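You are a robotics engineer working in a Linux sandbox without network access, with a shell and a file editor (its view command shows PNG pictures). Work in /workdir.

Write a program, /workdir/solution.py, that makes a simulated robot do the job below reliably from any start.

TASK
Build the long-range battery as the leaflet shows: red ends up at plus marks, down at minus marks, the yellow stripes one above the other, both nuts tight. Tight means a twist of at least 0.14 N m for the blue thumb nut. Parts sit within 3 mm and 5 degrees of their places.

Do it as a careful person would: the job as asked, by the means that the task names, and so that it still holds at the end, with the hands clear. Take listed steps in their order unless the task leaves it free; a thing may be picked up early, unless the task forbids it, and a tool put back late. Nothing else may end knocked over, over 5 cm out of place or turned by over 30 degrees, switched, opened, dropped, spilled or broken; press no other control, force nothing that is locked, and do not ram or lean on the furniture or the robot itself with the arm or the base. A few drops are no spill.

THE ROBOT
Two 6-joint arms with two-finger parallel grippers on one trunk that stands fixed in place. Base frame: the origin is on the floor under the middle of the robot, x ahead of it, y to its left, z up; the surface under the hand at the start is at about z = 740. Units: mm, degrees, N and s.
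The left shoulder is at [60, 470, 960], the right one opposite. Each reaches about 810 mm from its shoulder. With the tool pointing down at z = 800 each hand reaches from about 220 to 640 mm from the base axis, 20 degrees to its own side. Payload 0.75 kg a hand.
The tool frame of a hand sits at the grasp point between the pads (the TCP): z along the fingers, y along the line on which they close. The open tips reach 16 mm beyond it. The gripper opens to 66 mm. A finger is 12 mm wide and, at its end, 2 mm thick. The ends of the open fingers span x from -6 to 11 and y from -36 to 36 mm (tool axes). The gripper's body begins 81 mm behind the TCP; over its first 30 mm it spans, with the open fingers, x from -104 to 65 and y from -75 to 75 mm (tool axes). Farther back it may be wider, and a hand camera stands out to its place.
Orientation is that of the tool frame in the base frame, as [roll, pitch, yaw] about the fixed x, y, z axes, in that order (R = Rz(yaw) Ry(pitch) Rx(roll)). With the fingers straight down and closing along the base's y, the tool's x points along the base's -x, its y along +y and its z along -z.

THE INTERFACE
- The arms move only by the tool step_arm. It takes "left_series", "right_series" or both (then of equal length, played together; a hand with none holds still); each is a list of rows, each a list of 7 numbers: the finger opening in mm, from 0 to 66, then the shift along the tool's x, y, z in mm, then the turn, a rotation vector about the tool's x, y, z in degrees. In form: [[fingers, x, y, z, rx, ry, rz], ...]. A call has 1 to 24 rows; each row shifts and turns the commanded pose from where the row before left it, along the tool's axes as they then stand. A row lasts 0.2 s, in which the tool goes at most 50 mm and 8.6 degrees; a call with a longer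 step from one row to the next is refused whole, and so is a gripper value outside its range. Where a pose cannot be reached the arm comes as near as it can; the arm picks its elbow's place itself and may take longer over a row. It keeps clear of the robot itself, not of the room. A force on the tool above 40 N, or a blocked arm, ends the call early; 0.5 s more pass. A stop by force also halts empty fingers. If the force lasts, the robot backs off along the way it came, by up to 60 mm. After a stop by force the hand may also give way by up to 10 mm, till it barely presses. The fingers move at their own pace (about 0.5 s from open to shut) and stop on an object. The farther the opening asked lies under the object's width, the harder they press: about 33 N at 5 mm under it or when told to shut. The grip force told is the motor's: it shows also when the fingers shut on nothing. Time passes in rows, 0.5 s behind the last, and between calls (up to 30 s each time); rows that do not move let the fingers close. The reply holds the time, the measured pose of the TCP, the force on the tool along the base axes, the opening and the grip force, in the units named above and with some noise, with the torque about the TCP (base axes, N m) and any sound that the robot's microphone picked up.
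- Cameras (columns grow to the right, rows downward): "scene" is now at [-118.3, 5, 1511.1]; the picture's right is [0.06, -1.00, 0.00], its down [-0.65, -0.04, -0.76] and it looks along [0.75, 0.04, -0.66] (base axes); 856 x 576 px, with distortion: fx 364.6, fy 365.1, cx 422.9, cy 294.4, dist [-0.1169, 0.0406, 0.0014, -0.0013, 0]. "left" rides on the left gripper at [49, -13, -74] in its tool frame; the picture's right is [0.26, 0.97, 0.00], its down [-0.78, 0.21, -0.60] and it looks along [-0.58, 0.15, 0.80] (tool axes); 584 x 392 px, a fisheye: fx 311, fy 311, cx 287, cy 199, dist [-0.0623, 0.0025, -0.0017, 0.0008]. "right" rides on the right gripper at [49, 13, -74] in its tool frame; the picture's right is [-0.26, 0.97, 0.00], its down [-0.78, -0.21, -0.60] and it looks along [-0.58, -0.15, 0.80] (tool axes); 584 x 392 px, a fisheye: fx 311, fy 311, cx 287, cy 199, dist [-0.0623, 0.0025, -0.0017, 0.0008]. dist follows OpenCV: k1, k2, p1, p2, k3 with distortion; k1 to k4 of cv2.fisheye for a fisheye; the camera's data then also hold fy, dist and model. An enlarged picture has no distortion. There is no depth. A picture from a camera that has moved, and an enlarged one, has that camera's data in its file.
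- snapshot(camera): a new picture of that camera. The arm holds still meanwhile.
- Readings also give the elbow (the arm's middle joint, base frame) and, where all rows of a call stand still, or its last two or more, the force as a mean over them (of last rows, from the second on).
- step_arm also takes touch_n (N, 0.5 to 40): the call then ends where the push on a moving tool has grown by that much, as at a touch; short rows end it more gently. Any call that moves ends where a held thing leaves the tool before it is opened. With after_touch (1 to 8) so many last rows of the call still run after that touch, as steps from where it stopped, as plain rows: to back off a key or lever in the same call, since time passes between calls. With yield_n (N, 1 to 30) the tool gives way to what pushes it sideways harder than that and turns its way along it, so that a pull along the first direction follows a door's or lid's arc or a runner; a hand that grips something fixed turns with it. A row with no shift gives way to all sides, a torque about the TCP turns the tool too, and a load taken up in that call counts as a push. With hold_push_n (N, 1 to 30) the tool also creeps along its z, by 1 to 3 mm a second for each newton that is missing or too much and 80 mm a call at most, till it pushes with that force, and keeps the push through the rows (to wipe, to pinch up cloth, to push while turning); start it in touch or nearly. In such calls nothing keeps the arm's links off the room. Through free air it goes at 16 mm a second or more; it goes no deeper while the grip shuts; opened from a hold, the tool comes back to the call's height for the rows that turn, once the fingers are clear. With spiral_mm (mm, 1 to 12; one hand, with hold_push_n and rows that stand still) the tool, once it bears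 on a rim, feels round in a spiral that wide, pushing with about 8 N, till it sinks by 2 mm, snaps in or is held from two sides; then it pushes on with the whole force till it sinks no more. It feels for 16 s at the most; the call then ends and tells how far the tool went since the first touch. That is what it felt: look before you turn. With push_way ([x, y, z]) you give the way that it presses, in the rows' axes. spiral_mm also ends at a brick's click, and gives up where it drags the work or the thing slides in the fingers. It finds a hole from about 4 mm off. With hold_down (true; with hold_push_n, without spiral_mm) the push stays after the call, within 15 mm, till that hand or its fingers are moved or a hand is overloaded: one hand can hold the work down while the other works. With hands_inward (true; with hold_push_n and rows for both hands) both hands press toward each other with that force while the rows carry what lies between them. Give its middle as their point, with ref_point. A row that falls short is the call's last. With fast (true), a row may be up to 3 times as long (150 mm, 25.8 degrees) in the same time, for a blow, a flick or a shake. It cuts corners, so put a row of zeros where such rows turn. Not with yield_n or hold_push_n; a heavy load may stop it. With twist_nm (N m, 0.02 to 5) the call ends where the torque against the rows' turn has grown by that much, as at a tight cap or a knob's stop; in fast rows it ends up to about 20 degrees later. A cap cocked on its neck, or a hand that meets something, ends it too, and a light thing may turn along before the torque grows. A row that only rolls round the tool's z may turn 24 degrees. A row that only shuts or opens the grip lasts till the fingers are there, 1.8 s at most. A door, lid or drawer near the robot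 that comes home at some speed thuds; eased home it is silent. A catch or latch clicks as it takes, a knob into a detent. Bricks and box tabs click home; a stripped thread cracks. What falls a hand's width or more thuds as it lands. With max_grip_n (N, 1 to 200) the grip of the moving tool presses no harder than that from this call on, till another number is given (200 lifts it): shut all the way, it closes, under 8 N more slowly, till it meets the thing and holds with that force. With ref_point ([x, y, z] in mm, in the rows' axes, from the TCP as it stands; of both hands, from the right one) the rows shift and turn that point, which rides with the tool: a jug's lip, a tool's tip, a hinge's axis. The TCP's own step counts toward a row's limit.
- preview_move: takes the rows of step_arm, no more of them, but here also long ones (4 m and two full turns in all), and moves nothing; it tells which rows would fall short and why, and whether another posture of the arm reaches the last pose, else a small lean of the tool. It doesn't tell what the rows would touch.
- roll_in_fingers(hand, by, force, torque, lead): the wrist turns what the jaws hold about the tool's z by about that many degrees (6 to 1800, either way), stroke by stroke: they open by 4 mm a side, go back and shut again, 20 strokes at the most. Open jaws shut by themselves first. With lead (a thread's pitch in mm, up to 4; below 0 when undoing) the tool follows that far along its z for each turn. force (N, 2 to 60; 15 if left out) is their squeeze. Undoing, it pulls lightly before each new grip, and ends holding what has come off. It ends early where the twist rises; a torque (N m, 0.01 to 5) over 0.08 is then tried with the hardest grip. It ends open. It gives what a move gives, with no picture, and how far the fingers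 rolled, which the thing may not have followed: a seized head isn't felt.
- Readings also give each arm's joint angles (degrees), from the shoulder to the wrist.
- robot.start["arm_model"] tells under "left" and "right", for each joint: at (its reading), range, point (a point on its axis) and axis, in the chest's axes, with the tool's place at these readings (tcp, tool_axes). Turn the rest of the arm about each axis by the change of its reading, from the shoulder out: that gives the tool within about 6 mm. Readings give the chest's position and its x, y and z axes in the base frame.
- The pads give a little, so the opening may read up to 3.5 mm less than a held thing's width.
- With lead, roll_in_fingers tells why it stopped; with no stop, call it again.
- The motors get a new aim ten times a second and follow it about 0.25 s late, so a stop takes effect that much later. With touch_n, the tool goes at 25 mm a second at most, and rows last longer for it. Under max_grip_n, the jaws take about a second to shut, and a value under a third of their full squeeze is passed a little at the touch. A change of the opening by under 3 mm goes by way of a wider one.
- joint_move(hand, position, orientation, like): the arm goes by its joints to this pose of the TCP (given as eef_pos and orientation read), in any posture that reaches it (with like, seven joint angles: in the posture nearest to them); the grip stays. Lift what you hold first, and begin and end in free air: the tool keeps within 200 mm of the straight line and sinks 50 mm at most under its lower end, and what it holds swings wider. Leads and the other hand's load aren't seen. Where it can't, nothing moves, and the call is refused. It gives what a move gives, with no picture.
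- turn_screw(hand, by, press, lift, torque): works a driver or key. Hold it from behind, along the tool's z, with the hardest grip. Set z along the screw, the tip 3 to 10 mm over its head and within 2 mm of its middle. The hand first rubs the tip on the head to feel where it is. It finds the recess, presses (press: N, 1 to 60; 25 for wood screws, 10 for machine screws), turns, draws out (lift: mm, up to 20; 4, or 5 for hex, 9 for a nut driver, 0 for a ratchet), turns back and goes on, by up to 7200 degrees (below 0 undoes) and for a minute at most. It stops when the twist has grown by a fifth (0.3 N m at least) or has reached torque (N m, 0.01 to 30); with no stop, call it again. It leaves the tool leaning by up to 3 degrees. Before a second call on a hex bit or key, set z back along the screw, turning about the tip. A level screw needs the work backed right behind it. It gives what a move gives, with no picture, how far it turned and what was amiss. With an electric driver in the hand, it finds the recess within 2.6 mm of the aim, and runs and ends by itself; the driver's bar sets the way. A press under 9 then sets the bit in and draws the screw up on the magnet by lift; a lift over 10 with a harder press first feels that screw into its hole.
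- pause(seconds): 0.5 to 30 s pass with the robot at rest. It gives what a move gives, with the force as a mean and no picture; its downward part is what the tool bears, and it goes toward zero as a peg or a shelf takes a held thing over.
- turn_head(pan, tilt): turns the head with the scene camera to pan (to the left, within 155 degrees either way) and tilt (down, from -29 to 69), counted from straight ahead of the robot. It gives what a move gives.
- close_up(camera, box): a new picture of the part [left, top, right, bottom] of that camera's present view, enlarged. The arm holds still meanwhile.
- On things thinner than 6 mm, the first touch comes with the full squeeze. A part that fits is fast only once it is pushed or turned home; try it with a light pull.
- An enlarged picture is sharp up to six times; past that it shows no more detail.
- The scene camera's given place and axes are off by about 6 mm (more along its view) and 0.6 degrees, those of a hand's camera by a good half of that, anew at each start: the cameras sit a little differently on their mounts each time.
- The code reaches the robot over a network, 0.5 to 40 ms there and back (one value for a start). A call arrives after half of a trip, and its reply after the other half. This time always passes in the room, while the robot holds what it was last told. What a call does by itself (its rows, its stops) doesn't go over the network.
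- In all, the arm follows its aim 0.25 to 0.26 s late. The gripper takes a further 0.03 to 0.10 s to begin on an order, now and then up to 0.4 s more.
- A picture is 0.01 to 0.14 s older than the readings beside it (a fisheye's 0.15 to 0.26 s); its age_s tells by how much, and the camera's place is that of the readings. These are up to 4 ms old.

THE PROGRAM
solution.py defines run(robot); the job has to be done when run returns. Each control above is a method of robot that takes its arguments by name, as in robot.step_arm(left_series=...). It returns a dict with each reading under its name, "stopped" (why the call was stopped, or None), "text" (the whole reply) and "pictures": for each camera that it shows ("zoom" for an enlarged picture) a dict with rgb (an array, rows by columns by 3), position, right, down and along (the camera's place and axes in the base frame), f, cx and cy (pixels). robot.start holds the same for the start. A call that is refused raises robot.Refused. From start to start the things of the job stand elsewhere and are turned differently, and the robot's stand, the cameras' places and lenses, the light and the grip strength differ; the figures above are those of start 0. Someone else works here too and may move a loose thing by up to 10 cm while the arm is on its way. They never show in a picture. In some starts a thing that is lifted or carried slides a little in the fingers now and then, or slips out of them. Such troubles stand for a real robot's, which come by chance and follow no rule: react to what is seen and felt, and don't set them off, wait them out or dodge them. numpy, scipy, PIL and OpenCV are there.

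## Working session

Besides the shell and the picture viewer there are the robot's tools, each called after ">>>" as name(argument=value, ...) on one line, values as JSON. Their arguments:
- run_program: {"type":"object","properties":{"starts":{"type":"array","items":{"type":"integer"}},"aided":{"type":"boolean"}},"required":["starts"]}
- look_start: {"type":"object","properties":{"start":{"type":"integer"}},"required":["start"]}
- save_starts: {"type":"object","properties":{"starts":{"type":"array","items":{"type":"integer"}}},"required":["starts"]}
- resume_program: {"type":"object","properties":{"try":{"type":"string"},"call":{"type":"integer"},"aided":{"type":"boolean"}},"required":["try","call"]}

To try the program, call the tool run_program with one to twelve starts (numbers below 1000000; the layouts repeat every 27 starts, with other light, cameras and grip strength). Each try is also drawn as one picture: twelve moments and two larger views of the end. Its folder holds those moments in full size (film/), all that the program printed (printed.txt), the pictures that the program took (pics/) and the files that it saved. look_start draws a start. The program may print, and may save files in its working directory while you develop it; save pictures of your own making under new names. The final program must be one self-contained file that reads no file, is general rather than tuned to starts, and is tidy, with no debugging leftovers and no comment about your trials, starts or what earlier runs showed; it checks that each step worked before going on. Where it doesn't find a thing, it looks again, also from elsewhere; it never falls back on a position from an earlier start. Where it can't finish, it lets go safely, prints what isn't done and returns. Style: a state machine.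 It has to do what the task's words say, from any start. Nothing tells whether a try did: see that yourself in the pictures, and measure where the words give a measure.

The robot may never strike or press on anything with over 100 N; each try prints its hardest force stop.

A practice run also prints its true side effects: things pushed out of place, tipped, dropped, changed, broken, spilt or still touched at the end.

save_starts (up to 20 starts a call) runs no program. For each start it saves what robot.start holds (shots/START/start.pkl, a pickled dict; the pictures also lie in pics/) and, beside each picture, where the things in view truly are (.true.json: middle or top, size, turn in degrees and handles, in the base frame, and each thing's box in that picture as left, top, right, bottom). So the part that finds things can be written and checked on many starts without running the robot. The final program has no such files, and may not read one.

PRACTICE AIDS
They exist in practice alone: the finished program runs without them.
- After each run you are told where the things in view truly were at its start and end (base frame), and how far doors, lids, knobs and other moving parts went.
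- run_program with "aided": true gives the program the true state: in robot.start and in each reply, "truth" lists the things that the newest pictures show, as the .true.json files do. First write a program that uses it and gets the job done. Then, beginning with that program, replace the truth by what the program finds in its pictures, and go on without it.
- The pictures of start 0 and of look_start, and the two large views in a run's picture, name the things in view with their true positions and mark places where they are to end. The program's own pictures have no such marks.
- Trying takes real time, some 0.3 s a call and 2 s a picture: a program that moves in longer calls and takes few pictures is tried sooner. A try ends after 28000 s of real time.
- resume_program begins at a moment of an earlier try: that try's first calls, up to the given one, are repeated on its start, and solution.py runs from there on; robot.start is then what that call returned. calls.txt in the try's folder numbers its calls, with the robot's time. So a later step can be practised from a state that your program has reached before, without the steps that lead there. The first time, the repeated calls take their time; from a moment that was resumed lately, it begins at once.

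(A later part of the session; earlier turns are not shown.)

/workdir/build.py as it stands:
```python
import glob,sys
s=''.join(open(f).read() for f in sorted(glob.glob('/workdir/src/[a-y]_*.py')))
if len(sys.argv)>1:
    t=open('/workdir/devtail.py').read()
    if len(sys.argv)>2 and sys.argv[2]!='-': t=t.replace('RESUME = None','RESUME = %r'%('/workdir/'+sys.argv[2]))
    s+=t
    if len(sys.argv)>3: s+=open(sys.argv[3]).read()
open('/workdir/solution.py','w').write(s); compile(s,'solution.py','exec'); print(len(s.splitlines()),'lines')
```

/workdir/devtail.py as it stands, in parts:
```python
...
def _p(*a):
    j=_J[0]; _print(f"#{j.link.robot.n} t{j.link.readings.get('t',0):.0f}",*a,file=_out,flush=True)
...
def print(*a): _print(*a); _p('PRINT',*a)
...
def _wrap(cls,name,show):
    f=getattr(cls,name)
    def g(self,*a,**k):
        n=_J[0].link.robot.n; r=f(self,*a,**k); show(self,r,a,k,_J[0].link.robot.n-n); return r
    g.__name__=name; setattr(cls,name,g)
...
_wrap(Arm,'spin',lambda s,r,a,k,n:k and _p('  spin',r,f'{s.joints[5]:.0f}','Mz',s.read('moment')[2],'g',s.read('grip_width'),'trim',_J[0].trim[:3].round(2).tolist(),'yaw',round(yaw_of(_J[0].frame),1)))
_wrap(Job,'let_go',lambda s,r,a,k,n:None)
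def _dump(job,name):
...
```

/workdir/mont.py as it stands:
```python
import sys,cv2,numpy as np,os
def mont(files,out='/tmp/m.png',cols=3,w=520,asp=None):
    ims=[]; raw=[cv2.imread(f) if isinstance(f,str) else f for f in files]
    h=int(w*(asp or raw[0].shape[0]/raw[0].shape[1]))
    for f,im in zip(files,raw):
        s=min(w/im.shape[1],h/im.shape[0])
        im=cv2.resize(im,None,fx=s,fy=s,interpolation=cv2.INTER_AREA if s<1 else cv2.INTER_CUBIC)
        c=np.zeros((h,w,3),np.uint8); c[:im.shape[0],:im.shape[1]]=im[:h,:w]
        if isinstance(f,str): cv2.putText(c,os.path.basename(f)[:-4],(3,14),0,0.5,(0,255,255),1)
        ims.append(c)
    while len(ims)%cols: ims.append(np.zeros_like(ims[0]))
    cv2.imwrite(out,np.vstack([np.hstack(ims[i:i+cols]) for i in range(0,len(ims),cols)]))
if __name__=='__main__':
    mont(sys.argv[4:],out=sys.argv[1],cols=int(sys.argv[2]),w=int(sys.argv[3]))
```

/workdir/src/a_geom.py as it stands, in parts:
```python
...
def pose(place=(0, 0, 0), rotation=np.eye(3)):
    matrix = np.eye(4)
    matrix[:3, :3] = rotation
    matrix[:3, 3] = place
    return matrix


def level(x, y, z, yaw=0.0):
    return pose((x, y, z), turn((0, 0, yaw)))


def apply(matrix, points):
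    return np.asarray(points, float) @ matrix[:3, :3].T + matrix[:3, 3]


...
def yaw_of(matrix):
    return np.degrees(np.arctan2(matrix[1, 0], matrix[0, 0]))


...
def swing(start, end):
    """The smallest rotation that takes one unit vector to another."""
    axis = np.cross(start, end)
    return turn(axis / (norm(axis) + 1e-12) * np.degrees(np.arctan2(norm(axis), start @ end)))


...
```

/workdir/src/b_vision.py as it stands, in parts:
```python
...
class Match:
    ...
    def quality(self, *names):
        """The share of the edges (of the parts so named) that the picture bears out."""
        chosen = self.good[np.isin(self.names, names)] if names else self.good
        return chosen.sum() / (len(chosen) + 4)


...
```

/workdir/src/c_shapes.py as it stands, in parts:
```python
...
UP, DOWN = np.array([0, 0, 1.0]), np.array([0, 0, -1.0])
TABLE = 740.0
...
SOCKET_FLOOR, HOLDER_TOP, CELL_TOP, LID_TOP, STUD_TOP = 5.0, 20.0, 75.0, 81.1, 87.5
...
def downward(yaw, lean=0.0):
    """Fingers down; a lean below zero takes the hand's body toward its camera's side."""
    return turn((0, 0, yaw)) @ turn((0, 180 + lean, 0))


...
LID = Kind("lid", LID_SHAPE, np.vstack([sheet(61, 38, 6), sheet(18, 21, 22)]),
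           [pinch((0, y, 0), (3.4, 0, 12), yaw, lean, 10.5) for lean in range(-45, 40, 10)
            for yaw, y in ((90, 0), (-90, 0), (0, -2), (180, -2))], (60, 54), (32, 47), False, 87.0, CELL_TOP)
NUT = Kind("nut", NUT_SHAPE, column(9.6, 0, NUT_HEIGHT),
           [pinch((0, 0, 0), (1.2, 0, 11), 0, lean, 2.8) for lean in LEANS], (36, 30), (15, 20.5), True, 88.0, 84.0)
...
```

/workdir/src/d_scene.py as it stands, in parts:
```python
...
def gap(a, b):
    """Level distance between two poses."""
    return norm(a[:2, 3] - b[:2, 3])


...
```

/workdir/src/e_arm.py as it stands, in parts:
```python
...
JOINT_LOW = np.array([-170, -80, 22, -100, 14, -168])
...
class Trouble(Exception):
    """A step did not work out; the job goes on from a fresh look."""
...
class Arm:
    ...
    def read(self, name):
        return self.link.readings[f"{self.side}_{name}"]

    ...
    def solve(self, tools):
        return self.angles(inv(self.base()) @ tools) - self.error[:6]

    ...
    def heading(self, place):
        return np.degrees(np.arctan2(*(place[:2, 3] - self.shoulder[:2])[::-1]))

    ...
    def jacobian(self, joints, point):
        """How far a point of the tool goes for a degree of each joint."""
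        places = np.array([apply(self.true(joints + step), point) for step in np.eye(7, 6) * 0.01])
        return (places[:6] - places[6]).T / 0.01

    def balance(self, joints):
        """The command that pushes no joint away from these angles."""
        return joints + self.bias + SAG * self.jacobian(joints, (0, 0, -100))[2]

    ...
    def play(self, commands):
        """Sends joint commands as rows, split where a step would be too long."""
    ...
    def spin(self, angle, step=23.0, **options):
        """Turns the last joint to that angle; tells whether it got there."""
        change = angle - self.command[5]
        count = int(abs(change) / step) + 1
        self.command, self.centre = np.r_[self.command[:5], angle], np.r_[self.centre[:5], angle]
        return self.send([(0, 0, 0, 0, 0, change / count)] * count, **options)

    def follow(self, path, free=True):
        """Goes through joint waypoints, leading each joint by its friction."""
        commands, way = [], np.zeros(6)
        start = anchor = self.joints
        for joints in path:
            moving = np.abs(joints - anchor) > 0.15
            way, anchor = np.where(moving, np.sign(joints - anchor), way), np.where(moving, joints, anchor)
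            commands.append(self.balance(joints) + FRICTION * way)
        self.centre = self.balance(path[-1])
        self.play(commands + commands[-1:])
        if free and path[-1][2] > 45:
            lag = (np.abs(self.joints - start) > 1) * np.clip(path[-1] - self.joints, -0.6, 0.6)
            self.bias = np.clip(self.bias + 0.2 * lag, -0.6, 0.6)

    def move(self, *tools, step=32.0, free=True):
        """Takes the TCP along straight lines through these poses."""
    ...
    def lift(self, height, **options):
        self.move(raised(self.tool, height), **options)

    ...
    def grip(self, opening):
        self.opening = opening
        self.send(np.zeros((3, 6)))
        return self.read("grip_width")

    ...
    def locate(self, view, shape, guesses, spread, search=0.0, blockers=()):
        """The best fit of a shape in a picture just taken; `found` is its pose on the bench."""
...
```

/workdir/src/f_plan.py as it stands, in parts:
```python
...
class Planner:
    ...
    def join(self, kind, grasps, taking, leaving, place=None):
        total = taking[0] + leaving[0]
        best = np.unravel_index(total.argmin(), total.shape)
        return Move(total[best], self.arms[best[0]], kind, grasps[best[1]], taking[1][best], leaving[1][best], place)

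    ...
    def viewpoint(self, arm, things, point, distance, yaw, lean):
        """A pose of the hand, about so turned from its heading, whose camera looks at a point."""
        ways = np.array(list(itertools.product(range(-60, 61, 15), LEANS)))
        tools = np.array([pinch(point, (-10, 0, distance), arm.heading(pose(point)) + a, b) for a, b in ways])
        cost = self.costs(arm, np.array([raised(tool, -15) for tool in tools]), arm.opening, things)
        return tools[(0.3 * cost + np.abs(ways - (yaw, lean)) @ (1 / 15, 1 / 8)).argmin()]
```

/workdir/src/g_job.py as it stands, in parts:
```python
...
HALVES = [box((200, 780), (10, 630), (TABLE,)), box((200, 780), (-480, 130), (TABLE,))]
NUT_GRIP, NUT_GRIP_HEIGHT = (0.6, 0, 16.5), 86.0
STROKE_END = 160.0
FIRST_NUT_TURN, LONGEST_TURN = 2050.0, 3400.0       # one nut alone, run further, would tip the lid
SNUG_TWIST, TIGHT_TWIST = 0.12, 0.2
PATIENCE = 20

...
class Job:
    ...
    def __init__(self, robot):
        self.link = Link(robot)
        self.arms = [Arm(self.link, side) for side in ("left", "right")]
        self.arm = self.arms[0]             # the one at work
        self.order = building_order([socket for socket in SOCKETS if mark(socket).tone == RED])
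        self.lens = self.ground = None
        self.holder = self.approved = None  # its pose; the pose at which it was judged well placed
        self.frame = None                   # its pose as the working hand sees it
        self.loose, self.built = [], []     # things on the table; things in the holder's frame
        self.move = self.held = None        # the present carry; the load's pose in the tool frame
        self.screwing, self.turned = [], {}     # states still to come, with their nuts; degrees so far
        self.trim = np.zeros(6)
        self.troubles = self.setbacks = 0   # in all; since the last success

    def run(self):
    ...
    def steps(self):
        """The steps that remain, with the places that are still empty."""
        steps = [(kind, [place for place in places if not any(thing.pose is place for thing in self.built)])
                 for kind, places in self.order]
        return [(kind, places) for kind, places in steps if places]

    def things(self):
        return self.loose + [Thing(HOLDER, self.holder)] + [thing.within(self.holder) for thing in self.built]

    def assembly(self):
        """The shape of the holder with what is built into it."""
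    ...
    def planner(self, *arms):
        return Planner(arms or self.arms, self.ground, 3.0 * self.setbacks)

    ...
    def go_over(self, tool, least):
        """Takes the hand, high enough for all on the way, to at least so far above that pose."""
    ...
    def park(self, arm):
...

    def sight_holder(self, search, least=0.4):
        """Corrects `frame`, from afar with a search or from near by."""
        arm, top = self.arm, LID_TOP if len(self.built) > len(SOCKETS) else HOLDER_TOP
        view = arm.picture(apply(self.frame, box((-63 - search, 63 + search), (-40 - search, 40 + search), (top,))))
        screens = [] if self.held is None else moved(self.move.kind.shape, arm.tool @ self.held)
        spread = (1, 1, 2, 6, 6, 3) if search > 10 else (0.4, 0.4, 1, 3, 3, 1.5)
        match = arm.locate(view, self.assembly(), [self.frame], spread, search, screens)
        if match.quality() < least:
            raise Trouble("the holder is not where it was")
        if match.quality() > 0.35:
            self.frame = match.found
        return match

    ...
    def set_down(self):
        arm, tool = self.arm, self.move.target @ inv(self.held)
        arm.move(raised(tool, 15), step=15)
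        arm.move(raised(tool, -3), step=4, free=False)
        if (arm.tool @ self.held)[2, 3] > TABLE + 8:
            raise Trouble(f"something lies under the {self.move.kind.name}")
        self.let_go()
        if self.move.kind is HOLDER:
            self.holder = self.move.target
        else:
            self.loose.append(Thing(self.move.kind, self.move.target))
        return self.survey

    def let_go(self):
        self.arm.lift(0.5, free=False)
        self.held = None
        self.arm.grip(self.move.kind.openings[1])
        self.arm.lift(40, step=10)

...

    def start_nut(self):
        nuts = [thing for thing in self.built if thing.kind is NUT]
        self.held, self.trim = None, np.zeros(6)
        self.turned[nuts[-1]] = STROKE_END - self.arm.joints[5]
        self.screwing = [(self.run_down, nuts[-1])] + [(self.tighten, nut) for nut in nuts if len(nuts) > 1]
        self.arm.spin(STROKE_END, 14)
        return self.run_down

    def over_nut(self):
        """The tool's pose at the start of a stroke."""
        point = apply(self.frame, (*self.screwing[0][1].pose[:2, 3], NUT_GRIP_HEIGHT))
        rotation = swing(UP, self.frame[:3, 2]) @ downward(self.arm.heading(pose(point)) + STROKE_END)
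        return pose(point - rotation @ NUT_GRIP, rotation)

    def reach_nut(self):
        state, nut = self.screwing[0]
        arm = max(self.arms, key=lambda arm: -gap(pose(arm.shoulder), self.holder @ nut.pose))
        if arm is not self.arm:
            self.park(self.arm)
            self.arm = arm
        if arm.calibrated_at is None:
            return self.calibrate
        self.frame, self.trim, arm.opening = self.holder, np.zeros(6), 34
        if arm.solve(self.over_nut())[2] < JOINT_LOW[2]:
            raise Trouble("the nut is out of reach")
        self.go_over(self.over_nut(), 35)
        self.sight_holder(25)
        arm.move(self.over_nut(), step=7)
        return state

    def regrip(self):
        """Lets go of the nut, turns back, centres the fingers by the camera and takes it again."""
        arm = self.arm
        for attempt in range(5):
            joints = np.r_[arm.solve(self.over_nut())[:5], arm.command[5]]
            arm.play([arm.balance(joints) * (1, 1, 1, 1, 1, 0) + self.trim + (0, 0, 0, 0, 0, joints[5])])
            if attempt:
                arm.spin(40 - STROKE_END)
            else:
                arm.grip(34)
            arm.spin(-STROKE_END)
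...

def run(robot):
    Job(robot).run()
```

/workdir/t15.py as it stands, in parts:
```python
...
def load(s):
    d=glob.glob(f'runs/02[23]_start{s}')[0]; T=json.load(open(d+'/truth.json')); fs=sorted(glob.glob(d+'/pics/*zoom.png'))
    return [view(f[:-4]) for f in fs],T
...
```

```bash
cd /workdir && python3 - <<'E'
import pickle,glob
for p in sorted(glob.glob('runs/0[12]*/log.pkl')):
    f=open(p,'rb'); last=None; k=0
    while True:
        try: e=pickle.load(f)
        except Exception: break
        t=[x for x in e if isinstance(x,dict) and 'truth' in x]
        if not t: continue
        th=t[0]['truth']; th=th['things'] if isinstance(th,dict) and 'things' in th else th
        if isinstance(th,dict): th=[t for v in th.values() for t in (v['things'] if isinstance(v,dict) else v)]
        h=[t for t in th if t['name']=='cell holder']
        if not h: continue
        h=h[0]
        near=[t for t in th if abs(t['centre'][0]-h['centre'][0])<62 and abs(t['centre'][1]-h['centre'][1])<62 and t['centre'][2]<836]
        s=sorted(set((t['name'][-4:],t['centre'][2],tuple(t.get('foot_top_z',())),t['tilt']) for t in near if t['name'][-3:] in('lid','nut')))
        if s!=last and s and k<14: print(p[5:8],e[0],s,[ (t['centre'][2],t.get('foot_top_z'),t['tilt']) for t in near if 'teal' in t['name']][:2]); k+=1
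        last=s
E
```

```text
025 1 [(' lid', 825.0, (814.0, 836.0), 0), (' nut', 827.0, (820.0, 834.0), 0)] [(779.0, [744.0, 814.0], 0), (779.0, [744.0, 814.0], 180)]
025 180 [(' lid', 825.0, (814.0, 837.0), 0), (' nut', 827.0, (820.0, 834.0), 0)] [(779.0, [744.0, 814.0], 0), (779.0, [744.0, 814.0], 180)]
025 182 [(' lid', 825.0, (814.0, 836.0), 0), (' nut', 827.0, (820.0, 834.0), 0)] [(779.0, [744.0, 814.0], 0), (779.0, [744.0, 814.0], 180)]
025 184 [(' lid', 825.0, (814.0, 837.0), 1), (' nut', 827.0, (820.0, 834.0), 0)] [(779.0, [744.0, 814.0], 1), (779.0, [744.0, 815.0], 180)]
025 190 [(' lid', 825.0, (814.0, 836.0), 0), (' nut', 827.0, (820.0, 834.0), 0)] [(779.0, [744.0, 814.0], 0), (779.0, [744.0, 814.0], 180)]
025 192 [(' lid', 825.0, (813.0, 836.0), 0), (' nut', 827.0, (820.0, 834.0), 0)] [(779.0, [744.0, 814.0], 0), (779.0, [744.0, 814.0], 180)]
025 194 [(' lid', 825.0, (814.0, 836.0), 0), (' nut', 827.0, (820.0, 834.0), 0)] [(779.0, [744.0, 814.0], 0), (779.0, [744.0, 814.0], 180)]
025 196 [(' lid', 825.0, (813.0, 836.0), 0), (' nut', 827.0, (820.0, 834.0), 0)] [(779.0, [744.0, 814.0], 0), (779.0, [744.0, 814.0], 180)]
025 198 [(' lid', 825.0, (814.0, 836.0), 0), (' nut', 827.0, (820.0, 834.0), 0)] [(779.0, [744.0, 814.0], 0), (779.0, [744.0, 814.0], 180)]
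026 1 [(' lid', 825.0, (814.0, 836.0), 0), (' nut', 827.0, (820.0, 834.0), 0)] [(779.0, [744.0, 814.0], 0), (779.0, [744.0, 814.0], 0)]
026 131 [(' lid', 825.0, (813.0, 836.0), 0), (' nut', 827.0, (820.0, 834.0), 0)] [(779.0, [744.0, 814.0], 0), (779.0, [744.0, 814.0], 0)]
026 135 [(' lid', 825.0, (814.0, 836.0), 0), (' nut', 827.0, (820.0, 834.0), 0)] [(779.0, [744.0, 814.0], 0), (779.0, [744.0, 814.0], 0)]
026 143 [(' lid', 825.0, (813.0, 836.0), 0), (' nut', 827.0, (820.0, 834.0), 0)] [(779.0, [744.0, 814.0], 0), (779.0, [744.0, 814.0], 0)]
028 1 [(' lid', 825.0, (814.0, 836.0), 0), (' nut', 827.0, (820.0, 834.0), 0)] [(779.0, [744.0, 814.0], 0), (779.0, [744.0, 814.0], 180)]
028 28 [(' lid', 825.0, (814.0, 837.0), 1), (' nut', 827.0, (820.0, 834.0), 1), (' nut', 827.0, (820.0, 835.0), 1)] [(780.0, [744.0, 815.0], 1), (780.0, [745.0, 815.0], 179)]
028 30 [(' lid', 825.0, (814.0, 836.0), 0), (' nut', 827.0, (820.0, 834.0), 0)] [(779.0, [744.0, 814.0], 0), (779.0, [744.0, 814.0], 180)]
029 1 [(' lid', 825.0, (814.0, 836.0), 0), (' nut', 827.0, (820.0, 834.0), 0)] [(779.0, [744.0, 814.0], 0), (779.0, [744.0, 814.0], 180)]
029 22 [(' lid', 825.0, (814.0, 836.0), 1), (' nut', 827.0, (820.0, 834.0), 1)] [(779.0, [744.0, 814.0], 0), (779.0, [744.0, 814.0], 180)]
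029 24 [(' lid', 825.0, (813.0, 837.0), 1), (' nut', 827.0, (820.0, 834.0), 1)] [(779.0, [744.0, 814.0], 1), (779.0, [744.0, 814.0], 179)]
029 26 [(' lid', 825.0, (814.0, 837.0), 1), (' nut', 827.0, (820.0, 834.0), 1)] [(779.0, [744.0, 814.0], 1), (779.0, [744.0, 814.0], 179)]
029 27 [(' lid', 825.0, (814.0, 836.0), 0), (' nut', 827.0, (820.0, 834.0), 0)] [(779.0, [744.0, 814.0], 0), (779.0, [744.0, 814.0], 180)]
```

```bash
cd /workdir && python3 - <<'E'
import re
p='src/g_job.py'; s=open(p).read()
def rep(a,b,c=1):
    global s
    assert s.count(a)>=1,a
    s=s.replace(a,b) if c==0 else s.replace(a,b,c)
rep('''NUT_GRIP, NUT_GRIP_HEIGHT = (0.6, 0, 16.5), 86.0
STROKE_END = 160.0
FIRST_NUT_TURN, LONGEST_TURN = 2050.0, 3400.0       # one nut alone, run further, would tip the lid
SNUG_TWIST, TIGHT_TWIST = 0.12, 0.2
''','''SPIN_GRIP, FIRM_GRIP = (0.6, 0, 16.5), (2.7, 0, 16.5)     # on the wrist's axis; nearer the middle of the pads
NUT_GRIP_HEIGHT, STROKE_END = 85.5, 160.0
FIRST_NUT_TURN, LONGEST_TURN = 2050.0, 3400.0       # one nut alone, run further, would tip the lid
SNUG_TWIST, TIGHT_TWIST = 0.12, 0.15
PROOF = 0.9     # twist beyond TIGHT_TWIST, summed over the degrees turned, that shows a nut to be tight
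''')
rep('''    def sight_holder(self, search, least=0.4):
        """Corrects `frame`, from afar with a search or from near by."""''','''    def sight_holder(self, search, least=0.4, guesses=()):
        """Corrects `frame`, from afar with a search or from near by."""''')
rep("match = arm.locate(view, self.assembly(), [self.frame], spread, search, screens)","match = arm.locate(view, self.assembly(), [self.frame, *guesses], spread, search, screens)")
i=s.index("    def start_nut(self):"); j=s.index("def run(robot):")
s=s[:i]+'''    def start_nut(self):
        nuts = [thing for thing in self.built if thing.kind is NUT]
        self.held, self.trim = None, np.zeros(6)
        self.turned[nuts[-1]] = STROKE_END - self.arm.joints[5]
        self.screwing = [(self.run_down, nuts[-1])] + [(self.tighten, nut) for nut in nuts if len(nuts) > 1]
        self.arm.spin(STROKE_END, 14)
        return self.run_down

    def over_nut(self):
        """The point of the pads that takes the nut, and the tool's pose at the start of a stroke."""
        state, nut = self.screwing[0]
        pad = FIRM_GRIP if state == self.tighten else SPIN_GRIP
        point = apply(self.frame, (*nut.pose[:2, 3], NUT_GRIP_HEIGHT))
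        rotation = swing(UP, self.frame[:3, 2]) @ downward(self.arm.heading(pose(point)) + STROKE_END)
        return pad, pose(point - rotation @ pad, rotation)

    def reach_nut(self):
        state, nut = self.screwing[0]
        arm = min(self.arms, key=lambda arm: gap(pose(arm.shoulder), self.holder @ nut.pose))
        if arm is not self.arm:
            self.park(self.arm)
            self.arm = arm
        if arm.calibrated_at is None:
            return self.calibrate
        self.frame, self.trim, arm.opening = self.holder, np.zeros(6), 34
        if arm.solve(self.over_nut()[1])[2] < JOINT_LOW[2]:
            raise Trouble("the nut is out of reach")
        self.go_over(self.over_nut()[1], 35)
        self.sight_holder(25)
        arm.move(self.over_nut()[1], step=7)
        return state

    def release_nut(self):
        """Lets go of the nut, turns back and sees where the holder is, which may have turned along."""
        if self.arm.opening < 34:
            self.arm.grip(34)
        self.arm.spin(-STROKE_END)
        axis = self.screwing[0][1].pose
        self.sight_holder(4, guesses=[self.frame @ axis @ level(0, 0, 0, -yaw) @ inv(axis) for yaw in (7, 14, 21)])

    def regrip(self):
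        """Centres the fingers on the nut by the camera and takes it for a new stroke."""
        arm = self.arm
        for attempt in range(5):
            joints = np.r_[arm.solve(self.over_nut()[1])[:5], arm.command[5]]
            arm.play([arm.balance(joints) * (1, 1, 1, 1, 1, 0) + self.trim + (0, 0, 0, 0, 0, joints[5])])
            if attempt:
                arm.spin(40 - STROKE_END)
            self.release_nut()
            pad, tool = self.over_nut()
            miss = apply(tool, pad) - apply(arm.tool, pad)
            if norm(miss[:2]) < 1.8 + 0.2 * attempt and abs(miss[2]) < 2.5:
                break
            self.trim[:3] += 0.5 * np.linalg.solve(arm.jacobian(arm.joints, pad)[:, :3], miss)
        else:
            raise Trouble("the fingers do not settle round the nut")
        if not NUT.widths[0] < arm.grip(0) < NUT.widths[1]:
            raise Trouble("the fingers did not close on the nut")

    def leave_nut(self):
        self.release_nut()
        self.arm.lift(35, step=10)
        self.screwing.pop(0)
        self.setbacks = 0
        self.holder = level(*self.frame[:2, 3], TABLE, yaw_of(self.frame))
        return self.reach_nut if self.screwing else self.survey

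    def run_down(self):
        nut, alone = self.screwing[0][1], len(self.screwing) == 1
        while (rest := (FIRST_NUT_TURN if alone else LONGEST_TURN) - self.turned[nut]) > 40:
            self.regrip()
            free = self.arm.spin(min(rest - STROKE_END, STROKE_END), 14, twist_nm=SNUG_TWIST)
            self.turned[nut] += self.arm.joints[5] + STROKE_END
            if not free and self.turned[nut] > FIRST_NUT_TURN - 500:
                break
        print(f"nut run down by {self.turned[nut]:.0f} degrees")
        return self.leave_nut()

    def tighten(self):
        """Turns a nut in short steps till the twist stays high.  If it gave much, the other is tried again."""
        arm, nut = self.arm, self.screwing[0][1]
        friction = np.mean([arm.twist(1.5) for _ in range(8)])
        surplus, twists = 0.0, []
        while surplus < PROOF:
            if len(twists) > 80:
                raise Trouble("the nut does not get tight")
            if arm.opening or arm.command[5] > 85 - STROKE_END or arm.read("grip_width") < 16.5:
                self.regrip()
            twists.append(arm.twist(8) - friction)
            surplus = max(surplus + 8 * (twists[-1] - TIGHT_TWIST), 0)
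        print(f"nut tight at {max(twists):.2f} N m")
        if len(self.screwing) == 1 and (self.tightened < 2 or np.mean(twists) < TIGHT_TWIST and self.tightened < 5):
            self.screwing += [(self.tighten, other) for other in self.turned if other is not nut]
        self.tightened += 1
        return self.leave_nut()

    # ------------------------------------------------------------ states: the end

    def inspect(self):
        self.frame = self.holder
        middle = apply(self.holder, (0, 0, LID_TOP))
        self.go_over(self.planner().viewpoint(self.arm, self.things(), middle, 100, 0, -30), 0)
        match = self.sight_holder(25)
        self.park(self.arm)
        amiss = [thing.kind.name for index, thing in enumerate(self.built)
                 if thing.kind in (LID, NUT) and match.quality(f"part {index}") < 0.5]
        print(f"not seen in its seat: {', '.join(amiss)}" if amiss else "the battery is built")
        return None

    def recover(self):
        arm = self.arm
        if self.held is not None and not self.move.kind.widths[0] < arm.read("grip_width") < self.move.kind.widths[1]:
            self.held = None
        if self.held is None:
            arm.grip(min(max(arm.read("grip_width") + 12, 26), 66) if arm.opening < 5 else arm.opening)
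        arm.lift(np.clip(920 - arm.tool[2, 3], 1, 60), step=10, free=False)
        return self.survey if self.lens else self.prepare

    def give_up(self):
        print("not done:", [kind.name for kind, places in self.steps() for _ in places], len(self.screwing))
        return None


'''+s[j:]
rep("        self.trim = np.zeros(6)\n        self.troubles","        self.trim, self.tightened = np.zeros(6), 0\n        self.troubles")
rep('''        self.let_go()
        return self.survey

    # ------------------------------------------------------------ states: the nuts''','''        self.let_go()
        self.sight_holder(4, 0.0)
        return self.survey

    # ------------------------------------------------------------ states: the nuts''')
open(p,'w').write(s)
p='src/e_arm.py'; s=open(p).read()
rep('''    def follow(self, path''','''    def twist(self, change):
        """Turns the last joint a little further and reads the torque against it."""
        self.spin(self.command[5] + change, 4.5)
        return self.read("moment")[2]

    def follow(self, path''')
open(p,'w').write(s)
p='devtail.py'; s=open(p).read()
rep("_wrap(Job,'let_go',lambda s,r,a,k,n:None)","""_wrap(Arm,'twist',lambda s,r,a,k,n:a[0]>3 and _p('  twist',r,'g',s.read('grip_width')))
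_wrap(Job,'sight_holder',lambda s,r,a,k,n:a[0]==4 and _p('   parts',[round(float(r.quality(f'part {i}')),2) for i in range(len(s.built))],'yaw',round(yaw_of(s.frame),1)))""")
open(p,'w').write(s)
E
python3 build.py dev
```

```text
1659 lines
```

>>> run_program(starts=[0,1,3,5])

```text
start 0: the program ran to its end; ended at 1120 s after 751 calls; force stops 0; side effects: none; picture: runs/030_start0/film.png
truly, at the start (base frame, mm): cell holder middle [559.0, 0.0, 784.0], turned -148.0 degrees; teal cell middle [456.0, 40.0, 775.0], turned -110.0 degrees; teal cell middle [320.0, -43.0, 780.0], turned -125.0 degrees; teal cell middle [594.0, 200.0, 775.0], turned 113.0 degrees; teal cell middle [369.0, 26.0, 780.0], turned -125.0 degrees; teal cell middle [576.0, 271.0, 775.0], turned -139.0 degrees; teal cell middle [400.0, 206.0, 780.0], turned -61.0 degrees; contact lid middle [563.0, 441.0, 751.0], turned 102.0 degrees; blue thumb nut middle [459.0, -111.0, 747.0], turned 9.0 degrees; blue thumb nut middle [404.0, -144.0, 747.0], turned 75.0 degrees; cell rack middle [379.0, 243.0, 750.0], turned -61.0 degrees; cell rack middle [344.0, -9.0, 750.0], turned -125.0 degrees
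truly, at the end (base frame, mm): cell holder middle [304.0, 138.0, 784.0], turned -110.0 degrees; teal cell middle [283.0, 146.0, 779.0], turned -115.0 degrees; teal cell middle [275.0, 122.0, 779.0], turned 175.0 degrees; teal cell middle [316.0, 107.0, 779.0], turned -12.0 degrees; teal cell middle [292.0, 169.0, 779.0], turned 175.0 degrees; teal cell middle [332.0, 154.0, 779.0], turned -100.0 degrees; teal cell middle [324.0, 130.0, 779.0], turned -140.0 degrees; contact lid middle [304.0, 138.0, 825.0], turned -110.0 degrees; blue thumb nut middle [329.0, 181.0, 827.0], turned 65.0 degrees; blue thumb nut middle [295.0, 89.0, 827.0], turned 102.0 degrees; flight stack plate middle [403.0, -698.0, 751.0], turned -87.0 degrees; cell rack middle [378.0, 244.0, 750.0], turned -62.0 degrees; blue motor arm middle [405.0, -781.0, 760.0], turned 4.0 degrees; red motor arm middle [400.0, -853.0, 760.0], turned 2.0 degrees
carry: stopped in row 8 (left hand): the held thing left the tool; the commanded pose is now the measured one
red-up cell built in
red-up cell built in
red-up cell built in
red-down cell built in
red-down cell built in
red-down cell built in
fetch: stopped in row 6 (left hand): the held thing left the tool; the commanded pose is now the measured one
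lid built in
nut built in
run_down: the holder is not where it was
nut run down by 2049 degrees
nut built in
run_down: the holder is not where it was
run_down: the holder is not where it was
run_down: the holder is not where it was
nut run down by 2201 degrees
nut tight at 0.21 N m
nut tight at 0.20 N m
nut tight at 0.21 N m
the battery is built

start 1: the program ran to its end; ended at 509 s after 372 calls; force stops 0; side effects: none; picture: runs/030_start1/film.png
truly, at the start (base frame, mm): cell holder middle [541.0, 38.0, 784.0], turned 16.0 degrees; teal cell middle [332.0, -186.0, 775.0], turned -66.0 degrees; teal cell middle [371.0, -77.0, 780.0], turned -65.0 degrees; teal cell middle [358.0, 296.0, 775.0], turned -29.0 degrees; teal cell middle [335.0, -1.0, 780.0], turned -65.0 degrees; teal cell middle [590.0, 142.0, 775.0], turned 123.0 degrees; teal cell middle [476.0, 163.0, 780.0], turned -103.0 degrees; contact lid middle [602.0, 494.0, 751.0], turned -89.0 degrees; blue thumb nut middle [630.0, -71.0, 747.0], turned -178.0 degrees; blue thumb nut middle [552.0, -200.0, 747.0], turned -46.0 degrees; cell rack middle [485.0, 204.0, 750.0], turned -103.0 degrees; cell rack middle [353.0, -39.0, 750.0], turned -65.0 degrees; leaflet middle [808.0, 101.0, 873.0], turned -90.0 degrees
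truly, at the end (base frame, mm): cell holder middle [336.0, 151.0, 784.0], turned -105.0 degrees; teal cell middle [309.0, 133.0, 779.0], turned -105.0 degrees; teal cell middle [315.0, 157.0, 779.0], turned -44.0 degrees; teal cell middle [357.0, 145.0, 779.0], turned -105.0 degrees; teal cell middle [321.0, 181.0, 779.0], turned 180.0 degrees; contact lid middle [336.0, 151.0, 825.0], turned -105.0 degrees; blue thumb nut middle [630.0, -71.0, 747.0], turned -178.0 degrees; blue thumb nut middle [552.0, -200.0, 747.0], turned -46.0 degrees; flight stack plate middle [403.0, -698.0, 751.0], turned -87.0 degrees; blue motor arm middle [405.0, -781.0, 760.0], turned 4.0 degrees
red-up cell built in
red-up cell built in
red-up cell built in
red-down cell built in
red-down cell built in
red-down cell built in
lid built in
survey: the holder is not to be seen
survey: the holder is not to be seen
survey: the holder is not to be seen
survey: the holder is not to be seen
survey: the holder is not to be seen
survey: the holder is not to be seen
survey: the holder is not to be seen
survey: the holder is not to be seen
survey: the holder is not to be seen
survey: the holder is not to be seen
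survey: the holder is not to be seen
survey: the holder is not to be seen
survey: the holder is not to be seen
survey: the holder is not to be seen
survey: the holder is not to be seen
survey: the holder is not to be seen
survey: the holder is not to be seen
survey: the holder is not to be seen
survey: the holder is not to be seen
survey: the holder is not to be seen
not done: ['nut', 'nut'] 0

start 3: the program ran to its end; ended at 1216 s after 847 calls; force stops 0; side effects: none; picture: runs/030_start3/film.png
truly, at the start (base frame, mm): cell holder middle [548.0, 39.0, 784.0], turned -81.0 degrees; teal cell middle [347.0, -283.0, 775.0], turned -118.0 degrees; teal cell middle [364.0, -126.0, 780.0], turned -112.0 degrees; teal cell middle [399.0, 244.0, 775.0], turned -43.0 degrees; teal cell middle [396.0, -48.0, 780.0], turned -112.0 degrees; teal cell middle [505.0, 154.0, 775.0], turned -152.0 degrees; teal cell middle [521.0, 256.0, 780.0], turned -78.0 degrees; contact lid middle [692.0, 362.0, 751.0], turned -149.0 degrees; blue thumb nut middle [606.0, -155.0, 747.0], turned -146.0 degrees; blue thumb nut middle [471.0, -268.0, 747.0], turned -6.0 degrees; cell rack middle [380.0, -87.0, 750.0], turned -112.0 degrees
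truly, at the end (base frame, mm): cell holder middle [300.0, -2.0, 784.0], turned -117.0 degrees; teal cell middle [309.0, -34.0, 779.0], turned -114.0 degrees; teal cell middle [292.0, 30.0, 779.0], turned -102.0 degrees; teal cell middle [331.0, 10.0, 779.0], turned -100.0 degrees; teal cell middle [320.0, -12.0, 779.0], turned -103.0 degrees; teal cell middle [281.0, 7.0, 779.0], turned 151.0 degrees; teal cell middle [269.0, -15.0, 779.0], turned -176.0 degrees; contact lid middle [300.0, -3.0, 825.0], turned -117.0 degrees; blue thumb nut middle [331.0, 37.0, 827.0], turned -45.0 degrees; blue thumb nut middle [286.0, -50.0, 827.0], turned 171.0 degrees; flight stack plate middle [403.0, -698.0, 751.0], turned -87.0 degrees; cell rack middle [512.0, 297.0, 750.0], turned -79.0 degrees; blue motor arm middle [405.0, -781.0, 760.0], turned 4.0 degrees
red-up cell built in
red-up cell built in
red-up cell built in
red-down cell built in
red-down cell built in
red-down cell built in
lid built in
nut built in
run_down: the holder is not where it was
nut run down by 2049 degrees
nut built in
run_down: the holder is not where it was
run_down: the holder is not where it was
run_down: the holder is not where it was
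run_down: the holder is not where it was
run_down: the holder is not where it was
run_down: the holder is not where it was
nut run down by 2300 degrees
reach_nut: the holder is not where it was
tighten: the holder is not where it was
survey: the holder is not to be seen
survey: the holder is not to be seen
survey: the holder is not to be seen
survey: the holder is not to be seen
survey: the holder is not to be seen
survey: the holder is not to be seen
survey: the holder is not to be seen
survey: the holder is not to be seen
survey: the holder is not to be seen
survey: the holder is not to be seen
survey: the holder is not to be seen
not done: [] 2

start 5: the program ran to its end; ended at 1100 s after 764 calls; force stops 0; side effects: none; picture: runs/030_start5/film.png
truly, at the start (base frame, mm): cell holder middle [396.0, 113.0, 784.0], turned 9.0 degrees; teal cell middle [502.0, 45.0, 775.0], turned 144.0 degrees; teal cell middle [435.0, -93.0, 780.0], turned -90.0 degrees; teal cell middle [369.0, 440.0, 775.0], turned 26.0 degrees; teal cell middle [435.0, -9.0, 780.0], turned -90.0 degrees; teal cell middle [587.0, -51.0, 775.0], turned 170.0 degrees; teal cell middle [616.0, 123.0, 780.0], turned -87.0 degrees; contact lid middle [544.0, 457.0, 751.0], turned -78.0 degrees; blue thumb nut middle [402.0, -199.0, 747.0], turned 153.0 degrees; blue thumb nut middle [514.0, -199.0, 747.0], turned 101.0 degrees; cell rack middle [435.0, -51.0, 750.0], turned -90.0 degrees
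truly, at the end (base frame, mm): cell holder middle [332.0, -87.0, 784.0], turned -158.0 degrees; teal cell middle [324.0, -67.0, 779.0], turned 5.0 degrees; teal cell middle [340.0, -107.0, 779.0], turned -127.0 degrees; teal cell middle [363.0, -98.0, 779.0], turned -87.0 degrees; teal cell middle [347.0, -58.0, 779.0], turned -127.0 degrees; teal cell middle [317.0, -116.0, 779.0], turned -108.0 degrees; teal cell middle [301.0, -76.0, 779.0], turned 144.0 degrees; contact lid middle [332.0, -87.0, 825.0], turned -159.0 degrees; blue thumb nut middle [381.0, -77.0, 827.0], turned -170.0 degrees; blue thumb nut middle [290.0, -113.0, 827.0], turned -101.0 degrees; flight stack plate middle [403.0, -698.0, 751.0], turned -87.0 degrees; blue motor arm middle [405.0, -781.0, 760.0], turned 4.0 degrees; red motor arm middle [400.0, -853.0, 760.0], turned 2.0 degrees
red-up cell built in
insert: the red-up cell does not go in
red-up cell built in
red-up cell built in
red-down cell built in
red-down cell built in
red-down cell built in
lid built in
nut built in
nut run down by 2049 degrees
nut built in
run_down: the holder is not where it was
nut run down by 2265 degrees
tighten: the holder is not where it was
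nut tight at 0.25 N m
nut tight at 0.23 N m
nut tight at 0.21 N m
the battery is built
```

```bash
cd /workdir; for s in 0 1 3 5; do echo == $s; grep -E "not where|not to be|!!|does not" -B2 runs/030_start$s/dev.txt | grep -v -E "STATE|not to be|^--" | cut -c1-150 | head -24; done
```

```text
== 0
#30 t56   grip 3.9 at [528.1 -26.5 813. ]
#32 t58 !! step_arm stopped in row 8 (left hand): the held thing left the tool; the commanded pose is now the  
#290 t416  see sight q0.91 n458 s12 [565.8 445.6 738.3] d [-1.1 -0.4 -1.9] [ 0.1  0.  -0.1]
#292 t420   grip 35.2 at [566.2 447.7 765.4]
#293 t420 !! step_arm stopped in row 6 (left hand): the held thing left the tool; the commanded pose is now the  
#409 t590  see sight_holder q0.18 n595 s4 [297.9 142.  740.1] d [-14.9  11.1  -0. ] [  0.   -0.  -21.4]
#409 t590 PRINT run_down: the holder is not where it was
#533 t824  see sight_holder q0.36 n427 s4 [319.7 135.5 739.6] d [ 6.4 -0.6 -0.2] [-0.  -0.  -6.7]
#533 t824 PRINT run_down: the holder is not where it was
#578 t923   spin True 159 Mz 0.11 g 17.5 trim [0.01, -0.11, 0.21] yaw -104.7
#582 t929  see sight_holder q0.35 n429 s4 [316.6 135.2 740. ] d [ 4.3 -0.8  0.8] [-0.1 -0.1 -6.6]
#582 t929 PRINT run_down: the holder is not where it was
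#597 t953    parts [0.0, 0.0, 0.0, 0.0, 0.0, 0.0, 0.68, 0.0, 0.95] yaw -106.7
#601 t956  see sight_holder q0.34 n426 s4 [318.7 136.1 740.2] d [ 5.6 -0.6 -0.1] [-0.   0.  -6.6]
#601 t956 PRINT run_down: the holder is not where it was
#616 t979    parts [0.0, 0.0, 0.0, 0.0, 0.0, 0.0, 0.67, 0.0, 0.95] yaw -106.7
#617 t981   grip 17.5 at [306.6  86.9 842.6]
#618 t981 !! step_arm stopped in row 22 (left hand): the torque grew by the amount asked; the commanded pose is  
== 1
#292 t434    parts [0.0, 0.0, 0.0, 0.43, 0.0, 0.0, 0.8] yaw -105.5
== 3
#398 t526  see sight_holder q0.21 n667 s4 [308.2  23.7 740.4] d [12.   1.   0.7] [ -0.    0.  -14.3]
#398 t526 PRINT run_down: the holder is not where it was
#506 t734  see sight_holder q0.20 n661 s4 [296.   19.3 741.3] d [0.1 1.5 0.9] [0.  0.  0.2]
#506 t734 PRINT run_down: the holder is not where it was
#523 t769   spin True 159 Mz 0.06 g 17.2 trim [0.0, 0.0, 0.0] yaw -91.4
#527 t775  see sight_holder q0.19 n657 s4 [296.6  19.3 741.3] d [0.6 0.8 0.6] [0. 0. 0.]
#527 t775 PRINT run_down: the holder is not where it was
#550 t825   spin True 159 Mz 0.12 g 17.5 trim [0.0, 0.0, 0.0] yaw -90.2
#554 t830  see sight_holder q0.28 n638 s4 [301.   17.7 741.4] d [ 3.  -1.8  0.7] [-0.  -0.1  2. ]
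#554 t830 PRINT run_down: the holder is not where it was
#571 t865   spin True 160 Mz 0.09 g 17.5 trim [0.0, 0.0, 0.0] yaw -91.6
#575 t870  see sight_holder q0.19 n659 s4 [298.1  19.5 741.1] d [ 1.1 -0.2  0.3] [0.  0.1 0. ]
#575 t870 PRINT run_down: the holder is not where it was
#598 t922   spin True 159 Mz 0.18 g 17.5 trim [0.0, 0.0, 0.0] yaw -90.4
#602 t927  see sight_holder q0.21 n655 s4 [301.4  19.8 740.8] d [0.2 0.3 0.2] [0.1 0.1 1.3]
#602 t927 PRINT run_down: the holder is not where it was
#617 t951    parts [0.0, 0.0, 0.0, 0.0, 0.0, 0.0, 0.87, 0.88, 0.93] yaw -92.8
#621 t954  see sight_holder q0.23 n658 s4 [299.3  19.7 741. ] d [ 1.4 -0.4  0.4] [0.  0.1 1.1]
#621 t954 PRINT run_down: the holder is not where it was
#640 t981    parts [0.0, 0.0, 0.0, 0.0, 0.0, 0.0, 0.9, 0.77, 0.93] yaw -87.5
#641 t983   grip 17.5 at [308.6  70.2 840.8]
#642 t983 !! step_arm stopped in row 6 (left hand): the torque grew by the amount asked; the commanded pose is n 
#654 t1011  see sight_holder q0.35 n637 s25 [301.5  24.3 738.2] d [-1.3  2.2 -1.8] [ 0.4  0.4 -2.6]
#654 t1011 PRINT reach_nut: the holder is not where it was
== 5
#182 t262   dip 18.6
#184 t264  see sight_load q0.26 n307 s6 [324.8 -73.1 774.5] d [-0.4  1.1 -3.8] [-0.4  0.8 -0. ]
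#184 t264 PRINT insert: the red-up cell does not go in
#570 t862   spin True 159 Mz 0.17 g 17.8 trim [0.13, -0.19, 0.08] yaw -103.2
#574 t867  see sight_holder q0.38 n412 s4 [297.8 -49.7 737.9] d [-1.9 -0.1 -1.9] [-0.   0.3 -3.9]
#574 t867 PRINT run_down: the holder is not where it was
#591 t902    parts [0.0, 0.0, 0.0, 0.0, 0.0, 0.0, 0.47, 0.0, 0.95] yaw -105.4
#592 t904   grip 17.8 at [319.   -5.4 840.6]
#593 t904 !! step_arm stopped in row 3 (right hand): the torque grew by the amount asked; the commanded pose is  
#652 t962   twist 0.19 g 17.4
#656 t965  see sight_holder q0.17 n600 s4 [314.9 -63.4 740.5] d [ 16.7 -10.    1. ] [ -0.    0.  -21.5]
#656 t965 PRINT tighten: the holder is not where it was
```

```bash
cd /workdir && python3 mont.py /tmp/m.png 4 330 runs/030_start0/o409* runs/030_start0/o533* runs/030_start0/o597* runs/030_start3/o398* runs/030_start3/o506* runs/030_start3/o554* runs/030_start3/o654* runs/030_start5/o574* runs/030_start5/o656* runs/030_start5/o591* runs/030_start5/o184* runs/030_start3/o617*; ls runs/030_start0/o409* runs/030_start0/o533*; sed -n '/^#39[0-9]/,/^#43[0-9]/p' runs/030_start0/dev.txt | cut -c1-150
```

```text
runs/030_start0/o409_sight_holder.jpg
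runs/030_start0/o533_sight_holder.jpg
#391 t564  see sight_holder q0.94 n603 s0 [312.8 131.  740.2] d [-0.5  0.1 -0.1] [-0. -0. -0.]
#403 t578   aim 0.8 calls 12 elbow 98 [-0.01, -0.04, -0.23, -0.04, 0.22, 0.03]
#404 t579   dip 2.7
#404 t579 PRINT nut built in
#404 t579 STATE start_nut left
#405 t584 STATE run_down left
#409 t590  see sight_holder q0.18 n595 s4 [297.9 142.  740.1] d [-14.9  11.1  -0. ] [  0.   -0.  -21.4]
#409 t590 PRINT run_down: the holder is not where it was
#409 t590 STATE recover left
#411 t594 STATE survey left
#416 t601   holder [312.8 131.2] -105 [('rack', 350, -3), ('rack', 383, 249), ('nut', 411, -139), ('nut', 396, 198)]
#416 t601 STATE choose left
#416 t601   move nut left c1 [451.1 100.8 740. ] [-43.  62.  57.  -3.  59.   3.] -> [334.8 175.6 821.2] [ -48.   31.   97.   -2.   51. -166.] [-49.   
#416 t601 STATE reach_nut left
#420 t610  see sight_holder q0.95 n587 s25 [313.  130.8 740.4] d [ 0.1 -0.4  0.4] [-0.  -0.3 -0.1]
#421 t612 STATE run_down left
#424 t613  see sight_holder q0.86 n720 s4 [313.4 131.  740.3] d [ 0.4  0.2 -0.1] [0.  0.1 0.3]
#424 t613    parts [0.0, 0.0, 0.33, 0.0, 0.0, 0.0, 0.87, 0.94] yaw -105.1
#425 t615   grip 17.2 at [335.4 176.2 842.3]
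#426 t625   spin True 160 Mz 0.09 g 17.2 trim [0.0, 0.0, 0.0] yaw -105.1
#430 t630  see sight_holder q0.98 n695 s4 [318.1 129.8 740.3] d [ 4.7 -1.2  0. ] [-0.1 -0.1  6.5]
```

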